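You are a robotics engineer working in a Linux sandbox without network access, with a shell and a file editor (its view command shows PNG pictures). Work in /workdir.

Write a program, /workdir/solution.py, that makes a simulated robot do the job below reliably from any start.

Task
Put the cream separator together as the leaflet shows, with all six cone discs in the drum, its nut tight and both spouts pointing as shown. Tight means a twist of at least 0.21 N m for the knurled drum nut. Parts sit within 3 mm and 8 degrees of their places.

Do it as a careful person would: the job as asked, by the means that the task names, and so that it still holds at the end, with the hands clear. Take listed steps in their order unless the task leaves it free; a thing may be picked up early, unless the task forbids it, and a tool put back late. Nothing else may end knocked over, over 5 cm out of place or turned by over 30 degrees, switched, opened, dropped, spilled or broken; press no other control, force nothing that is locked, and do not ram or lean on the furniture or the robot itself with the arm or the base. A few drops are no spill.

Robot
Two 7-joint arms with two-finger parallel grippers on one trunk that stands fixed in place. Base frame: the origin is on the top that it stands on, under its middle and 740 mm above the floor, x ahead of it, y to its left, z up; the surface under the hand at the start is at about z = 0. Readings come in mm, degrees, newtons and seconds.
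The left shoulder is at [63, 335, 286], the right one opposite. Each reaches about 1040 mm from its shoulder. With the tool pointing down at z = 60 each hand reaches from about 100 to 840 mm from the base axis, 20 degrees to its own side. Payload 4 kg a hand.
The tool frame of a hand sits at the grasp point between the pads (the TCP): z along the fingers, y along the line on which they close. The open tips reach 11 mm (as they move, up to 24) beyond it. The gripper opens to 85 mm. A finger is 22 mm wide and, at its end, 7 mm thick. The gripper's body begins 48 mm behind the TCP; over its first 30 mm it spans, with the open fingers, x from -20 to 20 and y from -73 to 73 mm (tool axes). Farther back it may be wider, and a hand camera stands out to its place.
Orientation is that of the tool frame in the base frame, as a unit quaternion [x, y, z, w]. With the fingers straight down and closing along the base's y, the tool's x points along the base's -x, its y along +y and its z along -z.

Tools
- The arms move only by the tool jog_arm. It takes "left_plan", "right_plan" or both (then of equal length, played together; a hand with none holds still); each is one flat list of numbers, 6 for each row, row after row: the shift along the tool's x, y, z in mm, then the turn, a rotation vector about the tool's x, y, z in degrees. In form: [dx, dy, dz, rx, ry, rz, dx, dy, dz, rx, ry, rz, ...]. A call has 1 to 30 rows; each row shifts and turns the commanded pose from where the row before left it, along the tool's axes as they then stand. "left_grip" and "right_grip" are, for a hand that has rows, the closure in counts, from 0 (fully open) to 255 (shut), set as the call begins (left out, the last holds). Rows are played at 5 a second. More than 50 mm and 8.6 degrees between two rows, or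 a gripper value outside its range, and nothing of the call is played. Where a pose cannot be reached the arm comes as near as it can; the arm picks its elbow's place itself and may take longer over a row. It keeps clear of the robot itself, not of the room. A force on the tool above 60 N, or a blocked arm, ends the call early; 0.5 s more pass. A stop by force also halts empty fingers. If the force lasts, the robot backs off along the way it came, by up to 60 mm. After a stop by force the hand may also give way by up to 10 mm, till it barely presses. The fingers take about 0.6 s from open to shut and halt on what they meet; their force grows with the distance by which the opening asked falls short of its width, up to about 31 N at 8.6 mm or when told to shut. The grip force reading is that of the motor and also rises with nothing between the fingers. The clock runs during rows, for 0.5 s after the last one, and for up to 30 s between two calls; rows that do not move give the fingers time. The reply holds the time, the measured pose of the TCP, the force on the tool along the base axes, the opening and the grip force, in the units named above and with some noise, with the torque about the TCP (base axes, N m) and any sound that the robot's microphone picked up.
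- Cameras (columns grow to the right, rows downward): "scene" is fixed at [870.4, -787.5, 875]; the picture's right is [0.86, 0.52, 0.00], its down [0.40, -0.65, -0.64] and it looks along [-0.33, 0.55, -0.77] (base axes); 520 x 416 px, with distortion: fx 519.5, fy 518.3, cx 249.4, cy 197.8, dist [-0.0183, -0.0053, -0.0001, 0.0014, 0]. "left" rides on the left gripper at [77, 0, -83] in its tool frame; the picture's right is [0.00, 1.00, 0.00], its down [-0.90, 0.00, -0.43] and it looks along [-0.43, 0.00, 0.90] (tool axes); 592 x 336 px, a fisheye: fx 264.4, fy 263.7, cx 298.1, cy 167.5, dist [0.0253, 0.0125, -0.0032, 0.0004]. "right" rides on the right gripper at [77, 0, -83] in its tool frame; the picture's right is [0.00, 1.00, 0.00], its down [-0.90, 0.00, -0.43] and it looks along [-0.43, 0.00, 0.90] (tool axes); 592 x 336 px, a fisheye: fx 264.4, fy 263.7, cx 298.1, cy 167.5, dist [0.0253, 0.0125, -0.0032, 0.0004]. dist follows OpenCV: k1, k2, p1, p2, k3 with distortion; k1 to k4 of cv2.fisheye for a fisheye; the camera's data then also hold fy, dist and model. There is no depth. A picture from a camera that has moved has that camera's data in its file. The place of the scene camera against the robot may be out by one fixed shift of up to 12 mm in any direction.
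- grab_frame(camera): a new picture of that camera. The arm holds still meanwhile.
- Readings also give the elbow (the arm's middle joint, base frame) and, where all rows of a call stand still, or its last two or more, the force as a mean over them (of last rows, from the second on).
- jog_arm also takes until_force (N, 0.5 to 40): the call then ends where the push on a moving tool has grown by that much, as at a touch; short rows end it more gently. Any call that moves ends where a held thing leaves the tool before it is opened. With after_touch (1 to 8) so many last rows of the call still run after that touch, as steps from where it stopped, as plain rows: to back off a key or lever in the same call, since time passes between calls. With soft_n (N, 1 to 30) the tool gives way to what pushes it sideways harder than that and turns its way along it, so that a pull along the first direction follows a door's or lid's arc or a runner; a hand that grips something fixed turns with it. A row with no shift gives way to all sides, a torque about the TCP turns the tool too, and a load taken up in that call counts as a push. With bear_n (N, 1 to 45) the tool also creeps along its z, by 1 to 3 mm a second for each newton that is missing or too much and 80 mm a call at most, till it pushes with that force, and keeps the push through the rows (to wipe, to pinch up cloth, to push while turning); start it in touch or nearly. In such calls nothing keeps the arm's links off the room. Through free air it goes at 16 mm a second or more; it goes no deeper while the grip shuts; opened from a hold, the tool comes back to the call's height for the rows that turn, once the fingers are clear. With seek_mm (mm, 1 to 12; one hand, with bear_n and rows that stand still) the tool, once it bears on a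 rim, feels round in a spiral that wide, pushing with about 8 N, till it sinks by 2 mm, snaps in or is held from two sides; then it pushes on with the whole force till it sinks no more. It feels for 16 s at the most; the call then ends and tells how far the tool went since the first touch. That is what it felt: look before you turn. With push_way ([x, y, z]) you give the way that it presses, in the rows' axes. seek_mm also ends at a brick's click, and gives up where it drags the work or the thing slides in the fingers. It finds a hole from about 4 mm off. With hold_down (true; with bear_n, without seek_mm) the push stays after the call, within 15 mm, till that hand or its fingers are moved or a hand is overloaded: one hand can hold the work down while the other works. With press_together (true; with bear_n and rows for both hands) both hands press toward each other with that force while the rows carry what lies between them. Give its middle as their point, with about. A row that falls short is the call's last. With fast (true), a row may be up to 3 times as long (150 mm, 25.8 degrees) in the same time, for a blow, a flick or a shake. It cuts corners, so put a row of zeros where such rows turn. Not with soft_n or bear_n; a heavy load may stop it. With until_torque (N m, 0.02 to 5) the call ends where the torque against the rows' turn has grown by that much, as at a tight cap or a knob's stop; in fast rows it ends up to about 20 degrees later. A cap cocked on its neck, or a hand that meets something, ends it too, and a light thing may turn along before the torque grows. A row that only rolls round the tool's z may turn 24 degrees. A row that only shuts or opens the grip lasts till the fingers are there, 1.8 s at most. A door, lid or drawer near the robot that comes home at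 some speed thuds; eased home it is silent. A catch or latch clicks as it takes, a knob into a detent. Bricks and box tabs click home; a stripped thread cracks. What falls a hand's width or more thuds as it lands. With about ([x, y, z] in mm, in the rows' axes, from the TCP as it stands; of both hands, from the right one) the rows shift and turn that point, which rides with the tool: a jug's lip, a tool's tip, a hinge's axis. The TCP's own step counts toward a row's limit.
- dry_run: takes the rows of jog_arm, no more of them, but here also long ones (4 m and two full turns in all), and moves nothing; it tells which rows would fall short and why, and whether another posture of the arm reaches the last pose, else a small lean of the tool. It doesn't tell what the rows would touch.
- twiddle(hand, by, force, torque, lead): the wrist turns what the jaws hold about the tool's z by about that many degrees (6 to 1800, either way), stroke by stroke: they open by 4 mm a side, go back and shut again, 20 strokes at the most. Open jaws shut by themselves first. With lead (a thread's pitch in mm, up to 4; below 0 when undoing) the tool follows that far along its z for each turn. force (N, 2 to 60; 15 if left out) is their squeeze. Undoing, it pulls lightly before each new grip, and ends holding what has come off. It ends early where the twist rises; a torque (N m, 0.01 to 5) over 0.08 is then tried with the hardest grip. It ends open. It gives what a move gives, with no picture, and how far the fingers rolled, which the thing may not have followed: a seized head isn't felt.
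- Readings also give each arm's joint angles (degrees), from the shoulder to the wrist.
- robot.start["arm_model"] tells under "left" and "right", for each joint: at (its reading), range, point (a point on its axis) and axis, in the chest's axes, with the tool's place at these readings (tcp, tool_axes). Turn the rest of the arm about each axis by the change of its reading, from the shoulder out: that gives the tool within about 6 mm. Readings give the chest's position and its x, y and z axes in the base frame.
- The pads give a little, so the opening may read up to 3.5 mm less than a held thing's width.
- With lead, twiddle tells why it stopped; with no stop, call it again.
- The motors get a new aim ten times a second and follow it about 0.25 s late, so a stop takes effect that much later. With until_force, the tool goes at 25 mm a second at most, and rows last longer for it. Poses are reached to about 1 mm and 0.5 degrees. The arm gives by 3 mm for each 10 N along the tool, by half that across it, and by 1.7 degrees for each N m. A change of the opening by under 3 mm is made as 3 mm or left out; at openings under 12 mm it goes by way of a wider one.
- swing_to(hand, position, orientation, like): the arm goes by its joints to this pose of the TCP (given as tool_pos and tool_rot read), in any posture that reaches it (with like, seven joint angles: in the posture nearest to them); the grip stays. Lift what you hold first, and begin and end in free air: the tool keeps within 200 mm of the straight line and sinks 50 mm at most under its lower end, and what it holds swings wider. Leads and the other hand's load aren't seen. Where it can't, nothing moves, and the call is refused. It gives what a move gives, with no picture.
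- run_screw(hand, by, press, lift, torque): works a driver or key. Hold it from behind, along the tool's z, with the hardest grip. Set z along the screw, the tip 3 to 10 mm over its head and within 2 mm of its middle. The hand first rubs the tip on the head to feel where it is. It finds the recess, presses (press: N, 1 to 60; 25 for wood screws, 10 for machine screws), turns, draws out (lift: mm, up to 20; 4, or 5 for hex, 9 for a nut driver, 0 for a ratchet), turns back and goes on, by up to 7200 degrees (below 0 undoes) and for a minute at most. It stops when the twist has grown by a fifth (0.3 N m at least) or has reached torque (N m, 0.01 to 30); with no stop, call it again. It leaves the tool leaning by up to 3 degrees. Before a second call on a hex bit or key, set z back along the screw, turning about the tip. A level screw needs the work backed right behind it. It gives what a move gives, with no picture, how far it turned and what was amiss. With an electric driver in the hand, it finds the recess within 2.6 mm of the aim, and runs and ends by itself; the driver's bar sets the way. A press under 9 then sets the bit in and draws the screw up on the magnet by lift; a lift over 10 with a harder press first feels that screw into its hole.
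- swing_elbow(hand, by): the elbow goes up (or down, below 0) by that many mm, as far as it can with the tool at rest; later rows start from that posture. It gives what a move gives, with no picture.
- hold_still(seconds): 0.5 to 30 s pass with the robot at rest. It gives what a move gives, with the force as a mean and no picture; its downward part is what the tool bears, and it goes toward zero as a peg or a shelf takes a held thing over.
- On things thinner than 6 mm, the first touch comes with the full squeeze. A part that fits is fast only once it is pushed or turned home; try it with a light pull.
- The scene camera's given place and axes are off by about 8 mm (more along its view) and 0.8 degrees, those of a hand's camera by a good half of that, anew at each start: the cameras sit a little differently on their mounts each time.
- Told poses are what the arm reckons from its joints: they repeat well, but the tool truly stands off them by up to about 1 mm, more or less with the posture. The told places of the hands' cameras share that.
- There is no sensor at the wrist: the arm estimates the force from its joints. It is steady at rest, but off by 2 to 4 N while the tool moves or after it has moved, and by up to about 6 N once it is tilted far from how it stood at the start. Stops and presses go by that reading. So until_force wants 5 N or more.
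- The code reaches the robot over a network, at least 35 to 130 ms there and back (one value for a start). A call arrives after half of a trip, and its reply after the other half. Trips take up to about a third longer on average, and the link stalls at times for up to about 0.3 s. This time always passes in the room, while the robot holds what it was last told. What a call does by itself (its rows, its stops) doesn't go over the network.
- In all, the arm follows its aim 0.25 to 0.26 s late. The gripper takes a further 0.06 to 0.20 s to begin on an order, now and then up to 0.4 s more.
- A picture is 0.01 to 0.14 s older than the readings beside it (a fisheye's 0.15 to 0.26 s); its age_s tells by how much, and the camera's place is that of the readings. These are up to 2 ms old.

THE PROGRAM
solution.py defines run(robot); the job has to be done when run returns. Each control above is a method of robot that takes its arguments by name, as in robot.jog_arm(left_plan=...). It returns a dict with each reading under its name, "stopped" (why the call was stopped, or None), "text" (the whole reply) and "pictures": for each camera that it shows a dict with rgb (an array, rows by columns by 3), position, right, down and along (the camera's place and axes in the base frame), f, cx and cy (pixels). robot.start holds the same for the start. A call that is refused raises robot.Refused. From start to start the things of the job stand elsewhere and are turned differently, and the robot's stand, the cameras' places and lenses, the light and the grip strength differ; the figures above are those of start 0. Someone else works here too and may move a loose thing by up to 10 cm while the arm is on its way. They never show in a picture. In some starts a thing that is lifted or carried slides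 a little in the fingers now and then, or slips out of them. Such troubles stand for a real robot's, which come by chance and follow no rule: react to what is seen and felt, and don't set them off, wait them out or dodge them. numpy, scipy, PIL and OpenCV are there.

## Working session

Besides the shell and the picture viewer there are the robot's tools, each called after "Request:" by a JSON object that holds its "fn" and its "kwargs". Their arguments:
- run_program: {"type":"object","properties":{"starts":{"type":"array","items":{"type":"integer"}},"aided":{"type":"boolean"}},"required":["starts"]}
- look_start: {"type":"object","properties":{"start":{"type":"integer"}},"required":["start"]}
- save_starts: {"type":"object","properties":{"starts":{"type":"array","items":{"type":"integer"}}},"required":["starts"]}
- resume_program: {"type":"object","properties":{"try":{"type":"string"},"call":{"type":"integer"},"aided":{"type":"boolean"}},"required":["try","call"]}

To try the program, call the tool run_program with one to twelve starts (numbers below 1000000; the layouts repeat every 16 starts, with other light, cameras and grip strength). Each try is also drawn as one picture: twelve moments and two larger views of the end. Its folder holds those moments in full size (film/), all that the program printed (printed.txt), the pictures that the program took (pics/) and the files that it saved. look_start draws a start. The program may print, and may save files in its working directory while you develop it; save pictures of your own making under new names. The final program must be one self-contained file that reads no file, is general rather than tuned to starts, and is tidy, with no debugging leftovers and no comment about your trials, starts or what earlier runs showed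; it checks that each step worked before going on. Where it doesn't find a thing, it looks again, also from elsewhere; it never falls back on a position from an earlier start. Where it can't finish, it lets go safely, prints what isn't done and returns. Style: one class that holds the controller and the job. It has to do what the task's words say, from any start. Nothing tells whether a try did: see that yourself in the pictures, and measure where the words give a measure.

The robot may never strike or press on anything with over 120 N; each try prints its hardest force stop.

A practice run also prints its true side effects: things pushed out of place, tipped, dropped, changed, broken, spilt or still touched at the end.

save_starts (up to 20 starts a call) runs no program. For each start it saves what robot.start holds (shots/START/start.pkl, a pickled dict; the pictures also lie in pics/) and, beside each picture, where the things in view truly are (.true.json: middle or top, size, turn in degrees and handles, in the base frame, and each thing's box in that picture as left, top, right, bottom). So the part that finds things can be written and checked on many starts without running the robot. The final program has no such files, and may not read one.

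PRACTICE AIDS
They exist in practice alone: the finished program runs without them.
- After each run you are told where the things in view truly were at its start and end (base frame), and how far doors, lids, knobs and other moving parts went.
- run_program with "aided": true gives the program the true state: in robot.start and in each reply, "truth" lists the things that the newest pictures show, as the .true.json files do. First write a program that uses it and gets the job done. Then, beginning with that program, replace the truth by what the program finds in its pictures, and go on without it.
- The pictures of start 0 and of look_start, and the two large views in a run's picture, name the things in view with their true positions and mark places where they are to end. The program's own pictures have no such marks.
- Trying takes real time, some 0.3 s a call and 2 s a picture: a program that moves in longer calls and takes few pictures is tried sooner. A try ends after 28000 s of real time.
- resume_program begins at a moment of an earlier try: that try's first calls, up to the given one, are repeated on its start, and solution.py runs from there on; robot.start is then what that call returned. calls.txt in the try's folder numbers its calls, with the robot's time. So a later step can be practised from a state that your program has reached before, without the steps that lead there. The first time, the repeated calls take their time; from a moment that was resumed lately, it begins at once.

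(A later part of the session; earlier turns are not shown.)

```bash
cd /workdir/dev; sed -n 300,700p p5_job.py
```

```text
        for first in range(0, len(rows), 30):
            options[f'{self.hand}_plan'] = np.ravel(rows[first:first + 30]).tolist()
            self.state = self.robot.jog_arm(**options)
            if self.load and 'left the tool' in (self.state['stopped'] or ''):
                self.load.gone = True
            if self.state['stopped'] or any(words in self.state['text'] for words in FELL_SHORT):
                return False
        return True

    def move(self, *goals, step=45, rest=0, **options):
        poses = [self.tool()]
        for goal in goals:
            poses += straight_way(self.hand, poses[-1], goal, step)
        return self.play(rows_along(poses) + [np.zeros(6)] * rest, **options)

    def settle(self, goal):
        for _ in range(2):
            change = inverse(self.tool()) @ goal
            if norm(change[:3, 3]) < 0.7 and norm(rotation_vector(change)) < 0.6:
                break
            self.move(goal, step=20, rest=1)

    def push(self, goal, way, force):
        """Goes toward the goal till something resists; tells how far it stays short."""
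        self.move(goal, step=5, until_force=force)
        return (goal - self.tool())[:3, 3] @ way

    def bear_down(self, force, rows, **options):
        down = -Z @ self.tool()[:3, :3]
        return self.play(rows, bear_n=force, push_way=down.tolist(), **options)

    def set_fingers(self, opening):
        self.play([np.zeros(6)], opening)

    def travel(self, goal, opening=None):
        """Takes the tool and its load to the goal, over everything on the way."""
        points = hand_points(self.opening())
        if opening is not None:
            points = np.vstack([points, hand_points(opening)])
        if self.load:
            skin = skin_of(SHAPES[self.load.kind])[::5]
            points = np.vstack([points, apply(self.load.held, skin)])
        hand, heights = self.hand, self.obstacles(16)
        way = way_over(hand, self.tool(), goal, heights, points)
        if not is_passable(hand, way):
            round_about = way_over(hand, self.tool(), PARKED[hand], heights, points)
            round_about += way_over(hand, PARKED[hand], goal, heights, points)
            way = round_about if is_passable(hand, round_about) else way
        if not self.move(*way, step=49, rest=1, opening=opening):
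            if self.load and self.load.gone:
                raise RuntimeError(f'the {self.load.kind} left the fingers')
            raise RuntimeError(f'the {hand} arm was stopped on its way')
        if self.sag() > 35:
            self.state = self.robot.swing_elbow(hand=hand, by=self.sag())

    def is_parked(self):
        return SIDE[self.hand] * self.tool()[1, 3] > 400 and self.tool()[2, 3] > 280

    def is_tangled(self):
        """Whether the arm has left the posture that all plans assume: elbow up, wrist bent down."""
        joints = np.array(self.state[f'{self.hand}_joint angles'])
        return self.sag() > 35 or joints[5] < 0 or np.abs(joints).max() > 172

    def park(self):
        try:
            if self.load and lean_of(self.tool()) > STEEPEST + 5:
                self.travel(upright(self.tool()))
            if not self.is_parked():
                self.travel(PARKED[self.hand])
        except RuntimeError:
            if 'out of reach' not in self.state['text']:
                raise
            self.unfold()

    def unfold(self):
        """Swings the arm to its parking place and posture, unless that would tip a load over."""
        hand, pose = self.hand, PARKED[self.hand]
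        try:
            self.state = self.robot.swing_to(
                hand=hand, like=PARKED_JOINTS[hand],
                position=(pose[:3, 3] - self.offset[hand]).tolist(),
                orientation=Rotation.from_matrix(pose[:3, :3]).as_quat().tolist())
        except self.robot.Refused:
            if not self.load:
                raise

    def use(self, hand):
        """Makes this the working hand, in a good posture and with the other one out of its way."""
        if hand != self.hand:
            self.park()
            self.hand = hand
        if self.is_tangled():
            self.park()
            self.unfold()

    def handiest(self, tools):
        """The hand that comes to its tool pose most easily; in doubt, the working one."""
        return max(HANDS, key=lambda hand: min(slack(hand, tools[hand]), 5) + (hand == self.hand))

    @contextlib.contextmanager
    def other_hand(self):
        """Lets the idle hand work for a while; the load stays where it is."""
        hand, load = self.hand, self.load
        self.hand, self.load = OTHER[hand], None
        try:
            yield
        finally:
            self.hand, self.load = hand, load

    # ------------------------------------------------------------------ seeing

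    def look(self):
        picture = self.robot.grab_frame(camera=self.hand)['pictures'][self.hand]
        tool = told_pose(picture) @ inverse(MOUNT)
        tool[:3, 3] = self.tool()[:3, 3]
        return placed(make_view(picture, self.hand, self.opening()), tool, self.mount[self.hand])

    def view_from(self, hand, tool):
        """A view from about this pose: higher or nearer if the things or the reach ask for it."""
        self.use(hand)
        heights, points = self.obstacles(20), hand_points(85)
        for _ in range(30):
            tool = raised(tool, max(25 - headroom(heights, tool, points), 0))
            if slack(hand, tool) > 0:
                self.travel(tool, WIDEST)
                break
            tool = within_reach(hand, tool, 12)
        return self.look()

    def tour(self, stations):
        return [self.view_from(hand, shift(x, y, 300) @ pointing_down(yaw))
                for hand, x, y, yaw in stations]

    def sightings(self, views, kind):
        """Where the views may show a thing, with the scores, the likeliest first."""
        free = np.ones(MAP_SIZE, bool)
        if kind not in FIXTURES:
            taken = height_map(self.bodies(without=['leaflet']), 6)
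            free = cv2.morphologyEx(taken, cv2.MORPH_CLOSE, np.ones((9, 9))) <= 12
            free &= height_map([(SHAPES['leaflet'], self.known('leaflet').pose)], 14) == 0
        free[:60] = False
        ground, others, fits = self.ground(), self.bodies(without=BOARDS), []
        for guess in candidates(layers_of(views, others), SHAPES[kind], attitudes(kind), free):
            guesses = [guess] if kind in FIXTURES else other_attitudes(views, kind, guess, others)
            fits.append(best_fit(views, kind, guesses, ground, others))
            if fits[-1][1] > CLEAR:
                break
        return ranked(fits)

    def views_round(self, place, height, turns, aside=0):
        """Views of a place from this height, at several turns of the wrist."""
        over = shift(*place[:2], height)
        hand = max(HANDS, key=lambda hand: min(slack(hand, over @ pointing_down(0)), 10)
                   + SIDE[hand] * (place[1] - self.stand[1, 3]) / 100)
        tools = [over @ pointing_down(outward(hand, place) + turned) for turned in turns]
        return [self.view_from(hand, tool @ shift(aside, 0, 0)) for tool in tools]

    def close_views(self, place):
        """Three views of a place from close by, from different sides on which little covers it."""
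        heights, points, options = self.obstacles(20), hand_points(85), []
        around, bodies = place + grid((15, 15), (15, 15), (0, 1)), self.bodies(without=BOARDS)
        leans = [0 * Z, *(lean * heading(way) for lean in (16, 32) for way in range(0, 360, 30))]
        for hand, lean, turned in itertools.product(HANDS, leans, range(-120, 121, 30)):
            level = shift(place) @ turn(lean) @ pointing_down(outward(hand, place) + turned)
            for back in range(130, 300, 20):
                tool = level @ shift(0, 0, -back)
                if headroom(heights, tool, points) > 25:
                    if slack(hand, tool) > 0 and twist(hand, tool) < 150 - norm(lean):
                        eye = (tool @ MOUNT)[:3, 3]
                        merit = -60 * hidden(around, eye, bodies).mean() - norm(lean) / 3 - back / 4
                        options.append((merit, hand, tool, eye - place))
                    break
        views = []

        def worth(option):
            merit, hand, _, side = option
            apart = [angle_between(side, view.pose[:3, 3] - place) for view in views]
            return merit + min([32, *apart]) + 6 * (hand == self.hand)

        for _ in range(3):
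            for _, hand, tool, _ in sorted(options, key=worth, reverse=True):
                if can_get_to(hand, tool, heights):
                    views.append(self.view_from(hand, tool))
                    break
        return views or self.views_round(place, 250, (-90, 0, 90))

    def spot(self, views, kind):
        """The pose of a thing if the views show it; doubtful sightings get a closer look."""
        for pose, score in self.sightings(views, kind):
            if DOUBTFUL < score < 0.55 and kind not in FIXTURES:
                closer = self.views_round(pose[:3, 3], 150, (-45, 45))
                others = self.bodies(without=BOARDS)
                guesses = [pose, *other_attitudes(closer, kind, pose, others)]
                pose, score = best_fit(closer, kind, guesses, self.ground(), others)
            if score > SURE:
                return pose
        return None

    def search(self, views, kind):
        """Looks for a thing that stands: in the views, then in new ones from all over."""
        for views in itertools.chain([views], map(self.tour, TOURS)):
            pose = self.spot(views, kind)
            if pose is not None:
                return pose
        raise LookupError(f'the {kind} is nowhere to be seen')

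    def leads(self, views, kind, done):
        """Places, other than those that are done, where the views may show a fallen part."""
        others, supports = self.bodies(without=BOARDS), [self.ground(), self.heap()]
        covers, free = [(SHAPES['stand'][1:], self.stand), *others[1:]], np.ones(MAP_SIZE, bool)
        free[:50] = free[-20:] = False
        layer, doubtful = layers_of(views, covers, self.tops()), []

        def is_new(pose):
            return all(norm((middle_of(kind, pose) - old)[:2]) > 12 for old in done)

        guesses = candidates(layer, main_body(kind), fallen_attitudes(kind), free)
        for guess in filter(is_new, guesses):
            nearest = nearest_views(views, guess, 3)
            pose, score = fit_anyhow(nearest, kind, middle_of(kind, guess), 18, supports, others)
            if score > CLEAR and is_new(pose):
                yield middle_of(kind, pose)
            elif score > DOUBTFUL:
                doubtful.append((pose, score))
        yield from (middle_of(kind, pose) for pose, _ in ranked(doubtful)[:3] if is_new(pose))

    def examine(self, kind, place, extent, support):
        """Fits a part, in whatever attitude, to three close views of a place."""
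        views, others = self.close_views(place), self.bodies(without=BOARDS)
        pose, score = fit_anyhow(views, kind, place, extent, [support, self.heap()], others)
        level = rests(SHAPES[kind], pose, self.ground())[:2][-1]
        if gap(SHAPES[kind], pose, level) < 3:
            pose = refine(views, SHAPES[kind], level, FLAT, others, (3, 2))[0]
        score *= blackness(views, kind, pose, others)
        return pose, score - 0.6 * max(showing_through(views, SHAPES[kind], pose, others) - 0.2, 0)

    def likely_spots(self, step, place):
        """Where a lost part may be: on the machine, round the place of its loss, then all over."""
        seat, ground, done = raised(self.stand @ step.seat, step.proud), self.ground(), []
        level = apply(seat, skin_of(SHAPES[step.kind]))[:, 2].min()
        on_machine = middle_of(step.kind, seat), 36, np.full(MAP_SIZE, level)
        over_machine = norm((place - seat[:3, 3])[:2]) < 60
        if over_machine:
            yield on_machine
        for stations in (None, *TOURS):
            views = (self.tour(stations) if stations
                     else self.views_round(place, 250, (-120, 0, 120), 50))
            for lead in self.leads(views, step.kind, done):
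                done.append(lead)
                yield lead, 10, ground
            if not (stations or over_machine):
                yield np.r_[place[:2], 25], 36, ground
                yield on_machine

    def hunt(self, step, place):
        """Looks for a part that may lie anyhow, till it shows clearly or there is nowhere left."""
        pose, score = None, 0
        for spot in self.likely_spots(step, place):
            pose, score = best_of((pose, score), self.examine(step.kind, *spot))
            if score > CLEAR:
                break
        if score < SURE:
            raise LookupError(f'the {step.kind} is nowhere to be seen')
        return pose

    def retrieve(self, step):
        """Finds a lost part. One that fell onto its seat counts as let go there."""
        pose = self.hunt(step, self.lost.place)
        if self.lost.release and misfit(step, inverse(self.stand) @ pose) < step.proud + 10:
            self.released = self.lost.release
        else:
            self.things.insert(0, SimpleNamespace(kind=step.kind, pose=pose, fallen=True))
        self.lost = None

    def calibrate_hand(self, known):
        """Views the stand at three turns of the wrist, which tells how the camera is mounted.

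        It also tells how far the tool is off its readings, along the axes on which the stand's
        place is known already.
        """
        foot = self.stand[:3, 3] * (1, 1, 0)
        middle, views = outward(self.hand, foot), []
        over = shift(foot - 25 * heading(middle) + 195 * Z)
        for turned in (-120, 0, 120):
            self.travel(over @ pointing_down(middle + turned))
            views.append(self.look())
        guess = nudged(views, SHAPES['stand'], self.stand, (), grid((10, 1), (10, 1), (6, 2)))
        mount, stand = calibrate(views, guess, self.mount[self.hand])
        score = min(refine([view], SHAPES['stand'], stand, [0.01] * 6, (), [2])[1]
                    for view in views)
        if score < DOUBTFUL:
            self.park()
            raise RuntimeError('the stand is not where it was')
        offset = np.clip(foot - stand[:3, 3], -6, 6) * known
        self.mount[self.hand], self.offset[self.hand] = mount, offset
        self.stand = shift(offset) @ stand
        return score

    def survey(self):
        """Finds the stand, calibrates both hands on it, then finds all the rest."""
        self.stand, self.things = None, []
        for self.hand in HANDS:
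            self.mount[self.hand], self.offset[self.hand] = MOUNT, np.zeros(3)
            self.unfold()
        views = self.tour(TOURS[0])

        def corrected():
            return [placed(view, shift(self.offset[view.hand]) @ view.tool, self.mount[view.hand])
                    for view in views]

        for hand in HANDS:
            self.mount[hand] = mount_from_pads([view for view in views if view.hand == hand])
        self.stand = self.search(corrected(), 'stand')
        for hand, known in zip(HANDS, (Z, X + Y + Z)):
            self.use(hand)
            self.calibrate_hand(known)
        views = corrected()
        for kind in FIXTURES[1:] + LOOSE_PARTS:
            pose = self.search(views, kind)
            for name, offset in ON_RACK if kind == 'full rack' else [(kind, np.eye(4))]:
                self.remember(name, pose @ offset)

    def locate(self, thing):
        """Measures a part from close by; tells how far it is from where it was thought to be."""
        views, shape, others = [self.look()], SHAPES[thing.kind], self.bodies(thing, BOARDS)
        turns = np.outer(range(-12, 13, 3) if thing.kind == 'crank' else [0], Z)
        offsets = grid(*[(5 if thing.fallen else 12, 1)] * 2, (0, 1))
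        guess = nudged(views, shape, thing.pose, others, offsets, turns)
        if thing.fallen:
            pose, score = rated(views, shape, guess, FLAT, others)
        else:
            pose, score = best_fit(views, thing.kind, [guess], self.ground(), others)
            if 'spout' in thing.kind and score > SURE:
                pose, score = aimed(views, thing.kind, pose, others)
        if score < (DOUBTFUL if thing.fallen else SURE):
            self.mislay(thing)
            raise RuntimeError(f'the {thing.kind} is no longer where it was')
        before, thing.pose = thing.pose, pose
        return gap(shape, before, pose)

    def mislay(self, thing):
        self.forget(thing)
        self.lose(thing.pose)

    def sight_machine(self, view, others):
        """Measures the stand, which is loose, and tells how well it shows: 0 if it does not."""
        whole = merged((shape, inverse(self.stand) @ pose) for shape, pose in self.machine())
        on_table, yaws = raised(self.stand, -self.stand[2, 3]), np.outer(range(-9, 10, 3), Z)

        def fitted(guess, across, up, yaw, reaches=(3, 2, 2)):
            spread = (across, across, up, 0.02, 0.02, yaw)
            return refine([view], whole, guess, spread, others, reaches)

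        pose, score = fitted(on_table, 1, 0.3, 0.5, (3, 2))
        if lean_of(view.tool) > STEEPEST:
            # Seen from the side, it also shows by how much the arm mistakes its own height.
            guess = nudged([view], whole, on_table, others, grid((4, 1), (4, 1), (5, 1)), toll=TOLL)
            moved, shown = fitted(guess, 1.5, 2, 0.5)
            if shown > score + 0.05:
                pose, score = moved, shown
        for extents, good in (([16], 0.42), ([110, 16], 0.33)):
            if score < good:
                guess = on_table
                for extent in extents:
                    offsets = grid(*[(extent, 1 + extent // 100)] * 2, (0, 1))
                    guess = nudged([view], whole, guess, others, offsets, yaws)
                moved, shown = fitted(guess, 2, 0.3, 4)
                if shown > max(score, 0.4):
                    pose, score = moved, shown
        if score < DOUBTFUL:
            return 0
        self.stand = pose
        if norm(self.drift()) > 5:
            self.axis = pose[:3, 3]
        elif not any(part.kind in STACKED for part in self.fitted):
            self.axis = self.axis + 0.4 * self.drift()
        return score

    def find_machine(self):
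        """Measures the stand with the hand that is empty."""
        self.park()
        with self.other_hand():
            for turned in (0, -70, 70):
                if self.sight_machine(self.view_of_stand(turned), []) > 0.4:
                    return self.park()
            self.park()
        raise RuntimeError('the stand is not where it was')

    def view_of_stand(self, turned):
        yaw = outward(self.hand, self.stand[:3, 3]) + turned
        return self.view_from(self.hand, shift(self.stand[:3, 3]) @ pointing_down(yaw))

    def sight_load(self, view, swivel):
        """Measures how the part sits between the fingers, and tells how well it shows."""
        kind, grip, others = self.load.kind, self.load.grip, self.bodies(without=BOARDS)
        before = view.tool @ self.load.held
        if kind == 'crank' and grip.to_seat:
            pose, score = held_crank(view, before, others)
        else:
            pads = view.tool @ shift(0, 0, tip_reach(grip.width) - 5)
            pose, score = held_part(view, SHAPES[kind], before, pads, swivel, others)
```

```bash
cd /workdir/dev; sed -n 700,1095p p5_job.py
```

```text
            pose, score = held_part(view, SHAPES[kind], before, pads, swivel, others)
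        if score < 0.28:
            self.load.unseen += 1
            self.load.gone |= kind == 'sealing ring'
            raise RuntimeError(f'the {kind} does not show between the fingers')
        if 'spout' in kind:
            turned, shown = aimed([view], kind, pose, others)
            pose = turned if shown > SURE else pose
        self.load.held = inverse(view.tool) @ pose
        return score

    def sight_both(self, step):
        """Measures the load, and the stand behind it."""
        view, stood = self.look(), self.stand
        self.sight_load(view, self.load.grip.swivel)
        shown = self.sight_machine(view, [(SHAPES[step.kind], view.tool @ self.load.held)])
        if not (shown or self.load.blind):
            self.find_machine()
            self.load.blind = True
            raise RuntimeError(f'the stand did not show past the {step.kind}')
        if norm((self.stand - stood)[:3, 3]) > 20:
            raise RuntimeError('the stand has been moved')

    def sight_offered(self, thing, views):
        """Measures a part that is held out, in views of both hands."""
        shape, (offering, taking) = SHAPES[thing.kind], views
        others = [*self.machine(), *offering.hand_bodies, *taking.hand_bodies]
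        guess = nudged(views, shape, thing.pose, others, grid(*[(4.5, 1.5)] * 3))
        pose, score = refine(views, shape, guess, (3, 3, 3, 4, 4, 4), others, (4, 3, 2))
        if score < DOUBTFUL:
            raise RuntimeError(f'the {thing.kind} does not show to the other hand')
        thing.pose = pose
        return score

    def sight_seated(self, step, height=0):
        """Measures a part that was let go at its seat; in doubt, looks from elsewhere too."""
        shape, spread, views = SHAPES[step.kind], (1, 1, 2, 2, 2, 4), []
        for turned in (None, -50, 50):
            at_hand = turned is None and norm((self.tool() - self.stand)[:2, 3]) < 150
            views.append(self.look() if at_hand else self.view_of_stand(turned or 0))
            self.sight_machine(views[-1], [(shape, raised(self.stand @ step.seat, height))])
            seat, others = raised(self.stand @ step.seat, height), self.machine()
            if step.kind == 'sealing ring':
                seat = darkest(views, seat, others)
            pose, score = refine(views, shape, seat, spread, others, (4, 3, 2), seat)
            if score < 0.48:
                offsets = grid((3, 1), (3, 1), (7, 1)) + (6 - height / 2) * Z
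                tilts = grid((8, 2), (8, 2), (0, 1))
                guess = nudged(views, shape, seat, others, offsets, tilts, toll=TOLL)
                askew, shown = refine(views, shape, guess, spread, others, (3, 2, 2), guess)
                if shown - TOLL * norm((askew - seat)[:3, 3]) > score:
                    pose, score = askew, shown
            if 'spout' in step.kind and score > 0.4:
                pose, score = aimed(views, step.kind, pose, others)
            score *= blackness(views, step.kind, pose, others)
            off = misfit(step, inverse(self.stand) @ raised(pose, -height))
            if score > 0.4 and (off < step.leeway + height / 2 or len(views) > 1):
                return pose
        self.lose(self.stand, self.released)
        raise RuntimeError(f'the {step.kind} does not show in its place')

    # ------------------------------------------------------------------ picking up

    def way_in(self, step):
        return self.stand[:3, :3] @ step.way

    def seat_for(self, step, held, yaw, before=0):
        """The tool's pose that puts a part held like this on its seat, or so far before it."""
        tool = self.stand @ step.seat @ inverse(held)
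        if step.round:
            tool = turn(Z * (yaw - bearing(tool[:3, 0])), self.stand[:3, 3]) @ tool
        return shift(-self.way_in(step) * before) @ tool

    def yaw_at_stand(self, hand, step, grip, held, heights):
        """The wrist's yaw that suits a part held like this best at the stand, and its merit."""
        middle, points, options = outward(hand, self.stand[:3, 3]), hand_points(grip.width), []
        if not grip.to_seat:
            return NO_WAY, middle
        top = max(apply(pose, skin_of(shape))[:, 2].max() for shape, pose in self.machine()[-2:])
        over = max(step.entry, top - step.seat[2, 3]) + 22 if step.way[2] else step.entry + 7
        for turned in range(-135, 136, 15) if step.round else [0]:
            poses = [self.seat_for(step, held, middle + turned, before) for before in (0, over)]
            spare = min(min(slack(hand, pose), headroom(heights, pose, points), 10)
                        for pose in poses)
            options.append((spare - abs(turned) / 60 if spare >= 0 else NO_WAY, middle + turned))
        return max(options)

    def judge(self, step, thing=None):
        """A function that tells how well a grasp of a part suits a hand at the stand."""
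        heights, merits = height_map(self.bodies(thing)[len(self.machine()):], 6), {}

        def merit_at_stand(hand, grip, grasp):
            held = inverse(grasp)
            key = (hand, grip.to_seat, *(held[:, 2:] if step.round else held).round(2).ravel())
            if key not in merits:
                merits[key] = self.yaw_at_stand(hand, step, grip, held, heights)[0]
            return merits[key]

        return merit_at_stand

    def plans(self, step, thing):
        """Each hand, grasp and opening of the fingers with which a part can be picked up."""
        posts = [(SHAPES[other.kind], other.pose) for other in self.things if other.kind in POSTS
                 and norm((other.pose - thing.pose)[:2, 3]) > 8]
        around = self.bodies(thing, POSTS) + posts
        maps = [height_map(around, margin) for margin in (2, 6, 12)]
        skin = apply(thing.pose, skin_of(SHAPES[thing.kind]))
        merit_at_stand = self.judge(step, thing)
        options = [*grasps(step), *(rescue_grasps(step.kind, thing.pose) if thing.fallen else ())]
        for hand, play, (grip, grasp, way, awkward) in itertools.product(HANDS, (18, 9), options):
            tool, up, wide = thing.pose @ grasp, thing.pose[:3, :3] @ way, opened(grip, play)
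            if (up[2] < 0.2 or lean_of(tool) > STEEPEST or slack(hand, tool) < 0
                    or lean_of(tool) > 35 and twist(hand, tool) > 110):
                continue
            points = np.vstack([hand_points(wide), hand_points(grip.width)])
            depth = (skin @ up).max() - (apply(tool, points) @ up).min()
            above = shift(up * max(depth + 22, 32)) @ tool
            ease = min(min(slack(hand, pose), arm_room(maps[0], hand, pose) / 2)
                       for pose in (tool, above))
            room = sum(headroom(heights, tool, points) + grip.press > 0.5
                       and headroom(heights, above, points) > 0.5 for heights in maps)
            if ease < 0 or not room:
                continue
            yaw, at_stand = bearing(tool[:3, 0]), merit_at_stand(hand, grip, grasp)
            repeats = sum(old.hand == hand and abs(wrap(old.yaw - yaw)) < 25 for old in self.tried)
            merit = (at_stand + min(ease, 10) + 8 * room + play / 2 - 0.7 * awkward - 3 * repeats
                     - abs(wrap(yaw - outward(hand, tool[:3, 3]))) / 40 + 0.5 * (hand == self.hand))
            yield SimpleNamespace(merit=merit, hand=hand, grip=grip, grasp=grasp, wide=wide,
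                                  yaw=yaw, direct=at_stand > NO_WAY, back=inverse(tool) @ above)

    def plan(self, step, thing):
        """The best of the plans; for a fallen part, one that lets the other hand take over."""
        plans = sorted(self.plans(step, thing), key=lambda plan: -plan.merit)
        heights, sorts = height_map(self.bodies(), 16), {}
        for plan in plans:
            sort = (plan.hand, plan.grip.width, plan.grip.tips, *(4 * plan.grasp[2, :3]).round())
            above = thing.pose @ plan.grasp @ plan.back
            if sort not in sorts and can_get_to(plan.hand, above, heights):
                sorts[sort] = plan
                if (plan.direct or plan.grip in step.grips
                        or self.meeting(step, plan.hand, plan.grip, inverse(plan.grasp))):
                    return plan
        return next(iter(sorts.values() or ([] if thing.fallen else plans)), None)

    def meeting(self, step, giver, held_by, held):
        """A plan for the other hand to take a part that is held so, with the part's pose for it."""
        hand, skin, plans = OTHER[giver], skin_of(SHAPES[step.kind])[::3], []
        merit_at_stand, heights = self.judge(step), height_map(self.bodies(), 30)
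        for play, (grip, grasp, _, awkward) in itertools.product((18, 9), grasps(step)):
            wide = opened(grip, play)
            if wide > grip.width + 8 and angle_between((held @ grasp)[:3, 2], Z) > 70:
                merit = merit_at_stand(hand, grip, grasp) + play - 0.7 * awkward
                plans.append(SimpleNamespace(merit=merit, hand=hand, grip=grip, grasp=grasp,
                                             wide=wide, back=shift(0, 0, -60)))
        found = []
        for plan in sorted(plans, key=lambda plan: -plan.merit):
            if len(found) > 8 or found and plan.merit < found[0].merit - 30:
                break
            if not (fouls(plan.wide, apply(inverse(plan.grasp), skin))
                    or hands_clash(held @ plan.grasp, held_by.width, (plan.wide, plan.grip.width))):
                tools = {giver: inverse(held), hand: plan.grasp}
                poses = [(pose, ease) for pose, ease in meeting_poses(step.kind, tools)
                         if all(headroom(heights, pose @ tool, hand_points(85)) > 30
                                for tool in tools.values())]
                if poses:
                    plan.pose, ease = best_of(*poses)
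                    plan.merit += ease
                    found.append(plan)
        return max(found, key=lambda plan: plan.merit, default=None)

    def ways_to_drag(self, thing):
        """Fingertips' poses on a part and ways from there, with how crowded it is at the end."""
        shape, points = SHAPES[thing.kind], hand_points(0)
        middle = middle_of(thing.kind, thing.pose)
        skin, top = apply(thing.pose, skin_of(shape)[::3]), height_map([(shape, thing.pose)], 4)
        bare, near, far = (height_map(self.bodies(thing), margin) for margin in (0, 4, 40))
        lowest = min(headroom(bare, np.eye(4), skin), 0) - 3
        for hand, direction, lean in itertools.product(HANDS, range(0, 360, 20), (0, 15, 30)):
            way = heading(direction)
            attitude = turn(np.cross(Z, way) * lean) @ pointing_down(outward(hand, middle))
            tool = shift(middle) @ attitude
            tool = raised(tool, -headroom(top, tool, points))
            if all(slack(hand, step @ tool) > 0 and headroom(near, step @ tool, points) > -2
                   and headroom(bare, step, skin) > lowest
                   for step in (shift(way * length) for length in range(0, DRAG + 1, 10))):
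                outlying = norm((middle + DRAG * way - (500, -100, 0)) * (1, 0.3, 0)) / 8
                yield far[cells_of(skin + DRAG * way)].mean() + outlying + lean / 5, hand, tool, way

    def drag(self, thing):
        """Draws a part that no hand can take toward the open table."""
        levels = apply(thing.pose, skin_of(SHAPES[thing.kind]))[:, 2]
        heights = height_map(self.bodies(), 16)
        for _, hand, tool, way in sorted(self.ways_to_drag(thing), key=lambda option: option[0]):
            if levels.min() < 40 and can_get_to(hand, raised(tool, 12), heights):
                self.use(hand)
                self.travel(raised(tool, 12), 0)
                self.push(raised(tool, -np.ptp(levels)), -Z, 6)
                stroke = [shift(way * length) @ self.tool() for length in range(0, DRAG + 1, 5)]
                self.bear_down(4, rows_along(stroke))
                self.move(raised(self.tool(), levels.max() + 50 - self.tool()[2, 3]), step=25)
                return

    def approach(self, step):
        """Brings a hand before the part and measures it; gives the part and the plan for it."""
        thing = self.known(step.kind)
        for _ in range(3):
            plan = self.plan(step, thing)
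            if plan is None:
                if thing.fallen:
                    self.drag(thing)
                self.mislay(thing)
                break
            self.tried.append(plan)
            self.use(plan.hand)
            self.travel(thing.pose @ plan.grasp @ plan.back, plan.wide)
            if self.locate(thing) < 5:
                return thing, plan
        raise RuntimeError(f'no hand can take the {step.kind} as it lies')

    def close_on(self, thing, plan):
        """Moves the open fingers round a part and shuts them; gives the load that this makes."""
        tool = thing.pose @ plan.grasp
        above = tool @ plan.back
        self.move(above, step=20)
        if self.push(tool, unit((tool - above)[:3, 3]), 10) > 4:
            self.move(above, step=20)
            raise RuntimeError(f'the fingers met something on their way to the {thing.kind}')
        self.settle(tool)
        if thing.kind == 'sealing ring':
            self.pinch_lightly(55.6)
        else:
            self.set_fingers(0)
        if not self.holds(plan.grip):
            self.set_fingers(plan.wide)
            self.move(above, step=20)
            raise RuntimeError(f'the fingers did not close on the {thing.kind}')
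        return SimpleNamespace(
            kind=thing.kind, grip=plan.grip, back=plan.back, held=inverse(self.tool()) @ thing.pose,
            source=thing, places=[], gone=False, blind=False, unseen=0, offers=0, leniency=0)

    def pick(self, step):
        thing, plan = self.approach(step)
        self.load, by_rescue = self.close_on(thing, plan), plan.grip not in step.grips
        self.forget(thing)
        if step.kind == 'sealing ring':
            self.lift_ring(step)
        way = unit(self.tool()[:3, :3] @ plan.back[:3, 3]) if thing.fallen and not by_rescue else Z
        if not self.move(shift(32 * way) @ self.tool(), step=16) or not self.carries():
            raise RuntimeError(f'the {step.kind} did not come up')
        if by_rescue:
            self.sight_load(self.look(), 4)

    def pinch_lightly(self, opening):
        """Closes on soft rubber again and again, till the motor only just feels it."""
        for _ in range(14):
            forces = []
            for _ in range(3):
                self.set_fingers(opening)
                forces.append(self.state[f'{self.hand}_finger_force'])
            if 0.25 < np.mean(forces) < 0.8:
                return
            opening += 0.33 * np.sign(np.mean(forces) - 0.5)
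            self.set_fingers(opening + 5)

    def lift_ring(self, step):
        """Lifts the ring a little; if it has slid down the pads, it is put back for a new grip."""
        low, shape = self.tool(), SHAPES[step.kind]
        self.move(raised(low, 16))
        view, others = self.look(), self.bodies(without=BOARDS)
        wanted = view.tool @ self.load.held
        guess = nudged([view], shape, raised(wanted, -8), others, grid((3, 1), (3, 1), (9, 1)))
        pose, score = refine([view], shape, guess, (2, 2, 2, 2, 2, 0.1), others, (3, 2, 2))
        sunk = (wanted - pose)[2, 3]
        if score > 0.35 and sunk < 3.5 and tilt_of(inverse(wanted) @ pose) < 8:
            return
        self.move(raised(low, np.clip(sunk + 4, 0, 16)), step=8, rest=1)
        self.things.insert(0, self.load.source)
        self.let_go()
        self.move(raised(low, 35))
        raise RuntimeError('the sealing ring slid in the fingers')

    # ------------------------------------------------------------------ changing the grip

    def regrip(self, step):
        """Gives up a grip that is of no use at the stand: to the other hand or to the table."""
        load, plan = self.load, None
        if load.grip not in step.grips and load.offers < 3:
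            load.offers += 1
            plan = self.meeting(step, self.hand, load.grip, load.held)
        if plan:
            self.hand_over(plan)
        else:
            self.set_down(step)

    def hand_over(self, plan):
        """Holds the load out; lets go only once the other hand has it."""
        self.travel(plan.pose @ inverse(self.load.held))
        self.sight_load(self.look(), 4)
        load, offering = self.load, self.tool()
        thing = SimpleNamespace(kind=load.kind, pose=offering @ load.held)
        with self.other_hand():
            self.use(self.hand)
            self.travel(stood_back(self.hand, thing.pose @ plan.grasp), plan.wide)
            self.move(thing.pose @ plan.grasp @ plan.back, step=25, rest=1)
            taking = self.look()
        self.sight_offered(thing, [self.look(), taking])
        load.held = inverse(offering) @ thing.pose
        with self.other_hand():
            taken = self.close_on(thing, plan)
        self.let_go()
        self.hand, self.load = plan.hand, taken
        self.clear_other_hand()
        self.sight_load(self.look(), 4)

    def clear_other_hand(self):
        with self.other_hand():
            if not self.is_parked():
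                tool = self.tool()
                self.move(tool @ shift(0, 0, -65), stood_back(self.hand, tool), step=20)
                self.park()

    def clear_places(self, kind, rest, margin):
        """For each bare place on the table, the nearest to the stand first, a part's poses."""
        skin, heights = apply(rest, skin_of(SHAPES[kind])[::5]), height_map(self.bodies(), margin)
        places = grid((175, 25), (500, 25), (0, 1)) + (475, -75, 0)
        for place in sorted(places, key=lambda p: norm(p - self.stand[:3, 3] + 60 * X)):
            poses = [shift(place) @ turn(Z * yaw) for yaw in range(0, 360, 20)]
            poses = [pose @ rest for pose in poses
                     if not heights[cells_of(apply(pose, skin))].any()]
            if poses and all(norm(place[:2] - old) > 70 for old in self.load.places):
                yield poses

    def place_for_load(self, step, for_good):
        """A pose for the load on the bare table, if possible one from which it can be put on."""
        hand, held, heights = self.hand, self.load.held, height_map(self.bodies(), 8)
        points = hand_points(opened(self.load.grip))

        def ease(pose):
            tool = pose @ inverse(held)
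            poses = tool, tool @ self.load.back
            room = min(*(headroom(heights, pose, points) + 1 for pose in poses),
                       arm_room(heights, hand, tool))
            return (min(*(slack(hand, pose) for pose in (*poses, raised(tool, 60))), 100 * room, 10)
                    - twist(hand, tool) * (1 + lean_of(tool) / 10) / 60)

        def leads_to_seat(pose):
            plan = self.plan(step, SimpleNamespace(kind=step.kind, pose=pose, fallen=False))
            return plan and plan.direct

        for rest, meant in ways_to_leave(self.load):
            places = itertools.chain.from_iterable(
                itertools.islice(self.clear_places(step.kind, rest, margin), 120)
                for margin in ((30, 14) if meant else (45, 25)))
            poses = (pose for pose in (max(poses, key=ease) for poses in places) if ease(pose) > 0)
            for pose in itertools.islice(poses, 40):
                if for_good or not meant or leads_to_seat(pose):
                    return pose
        raise LookupError(f'there is no room to put the {step.kind} down')

    def set_down(self, step, for_good=False):
        """Puts the load on the table; one that may have toppled there has to be looked for."""
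        pose, load = self.place_for_load(step, for_good), self.load
        load.places.append(pose[:2, 3])
        self.travel(raised(pose @ inverse(load.held), 20))
        self.push(raised(pose @ inverse(load.held), -8), -Z, 6)
        self.let_go()
        self.remember(step.kind, pose)
        self.things.insert(0, self.things.pop())
        self.move(self.tool() @ load.back, step=20, rest=1)
        if (is_tipped(pose) or load.unseen > 1) and not for_good:
            self.mislay(self.things[0])
            self.move(raised(self.tool(), 70))

    def let_go(self):
        self.set_fingers(opened(self.load.grip))
        self.load = None

    # ------------------------------------------------------------------ putting on

    def shift_for_room(self, step):
        """How the bare stand has to be slid, if at all, for the crank and a hand to come in."""
        grip, around = step.grips[0], self.bodies(self.known('crank'))[1:]
        held = inverse(crank_grasp(grip.leans[0]))
        body = np.vstack([hand_points(grip.width), apply(held, skin_of(SHAPES['crank']))])
        tools = [raised(self.seat_for(step, held, 0, before), up)
                 for before, up in ((0, 0), (step.entry + 3, 0), (step.entry + 15, 5))]
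        table, foot = height_map(self.bodies()[1:], 2), apply(self.stand, skin_of(SHAPES['stand']))

        def has_room(offset, heights, ease):
            return any(all(slack(hand, shift(offset) @ tool) > ease
                           and headroom(heights, shift(offset) @ tool, body) > 2 for tool in tools)
                       for hand in ([self.hand] if self.load else HANDS))

        def is_free(offset):
            return all(headroom(table, shift(way), foot) > -1
                       for way in np.linspace(4 * unit(offset), offset, 12))
```

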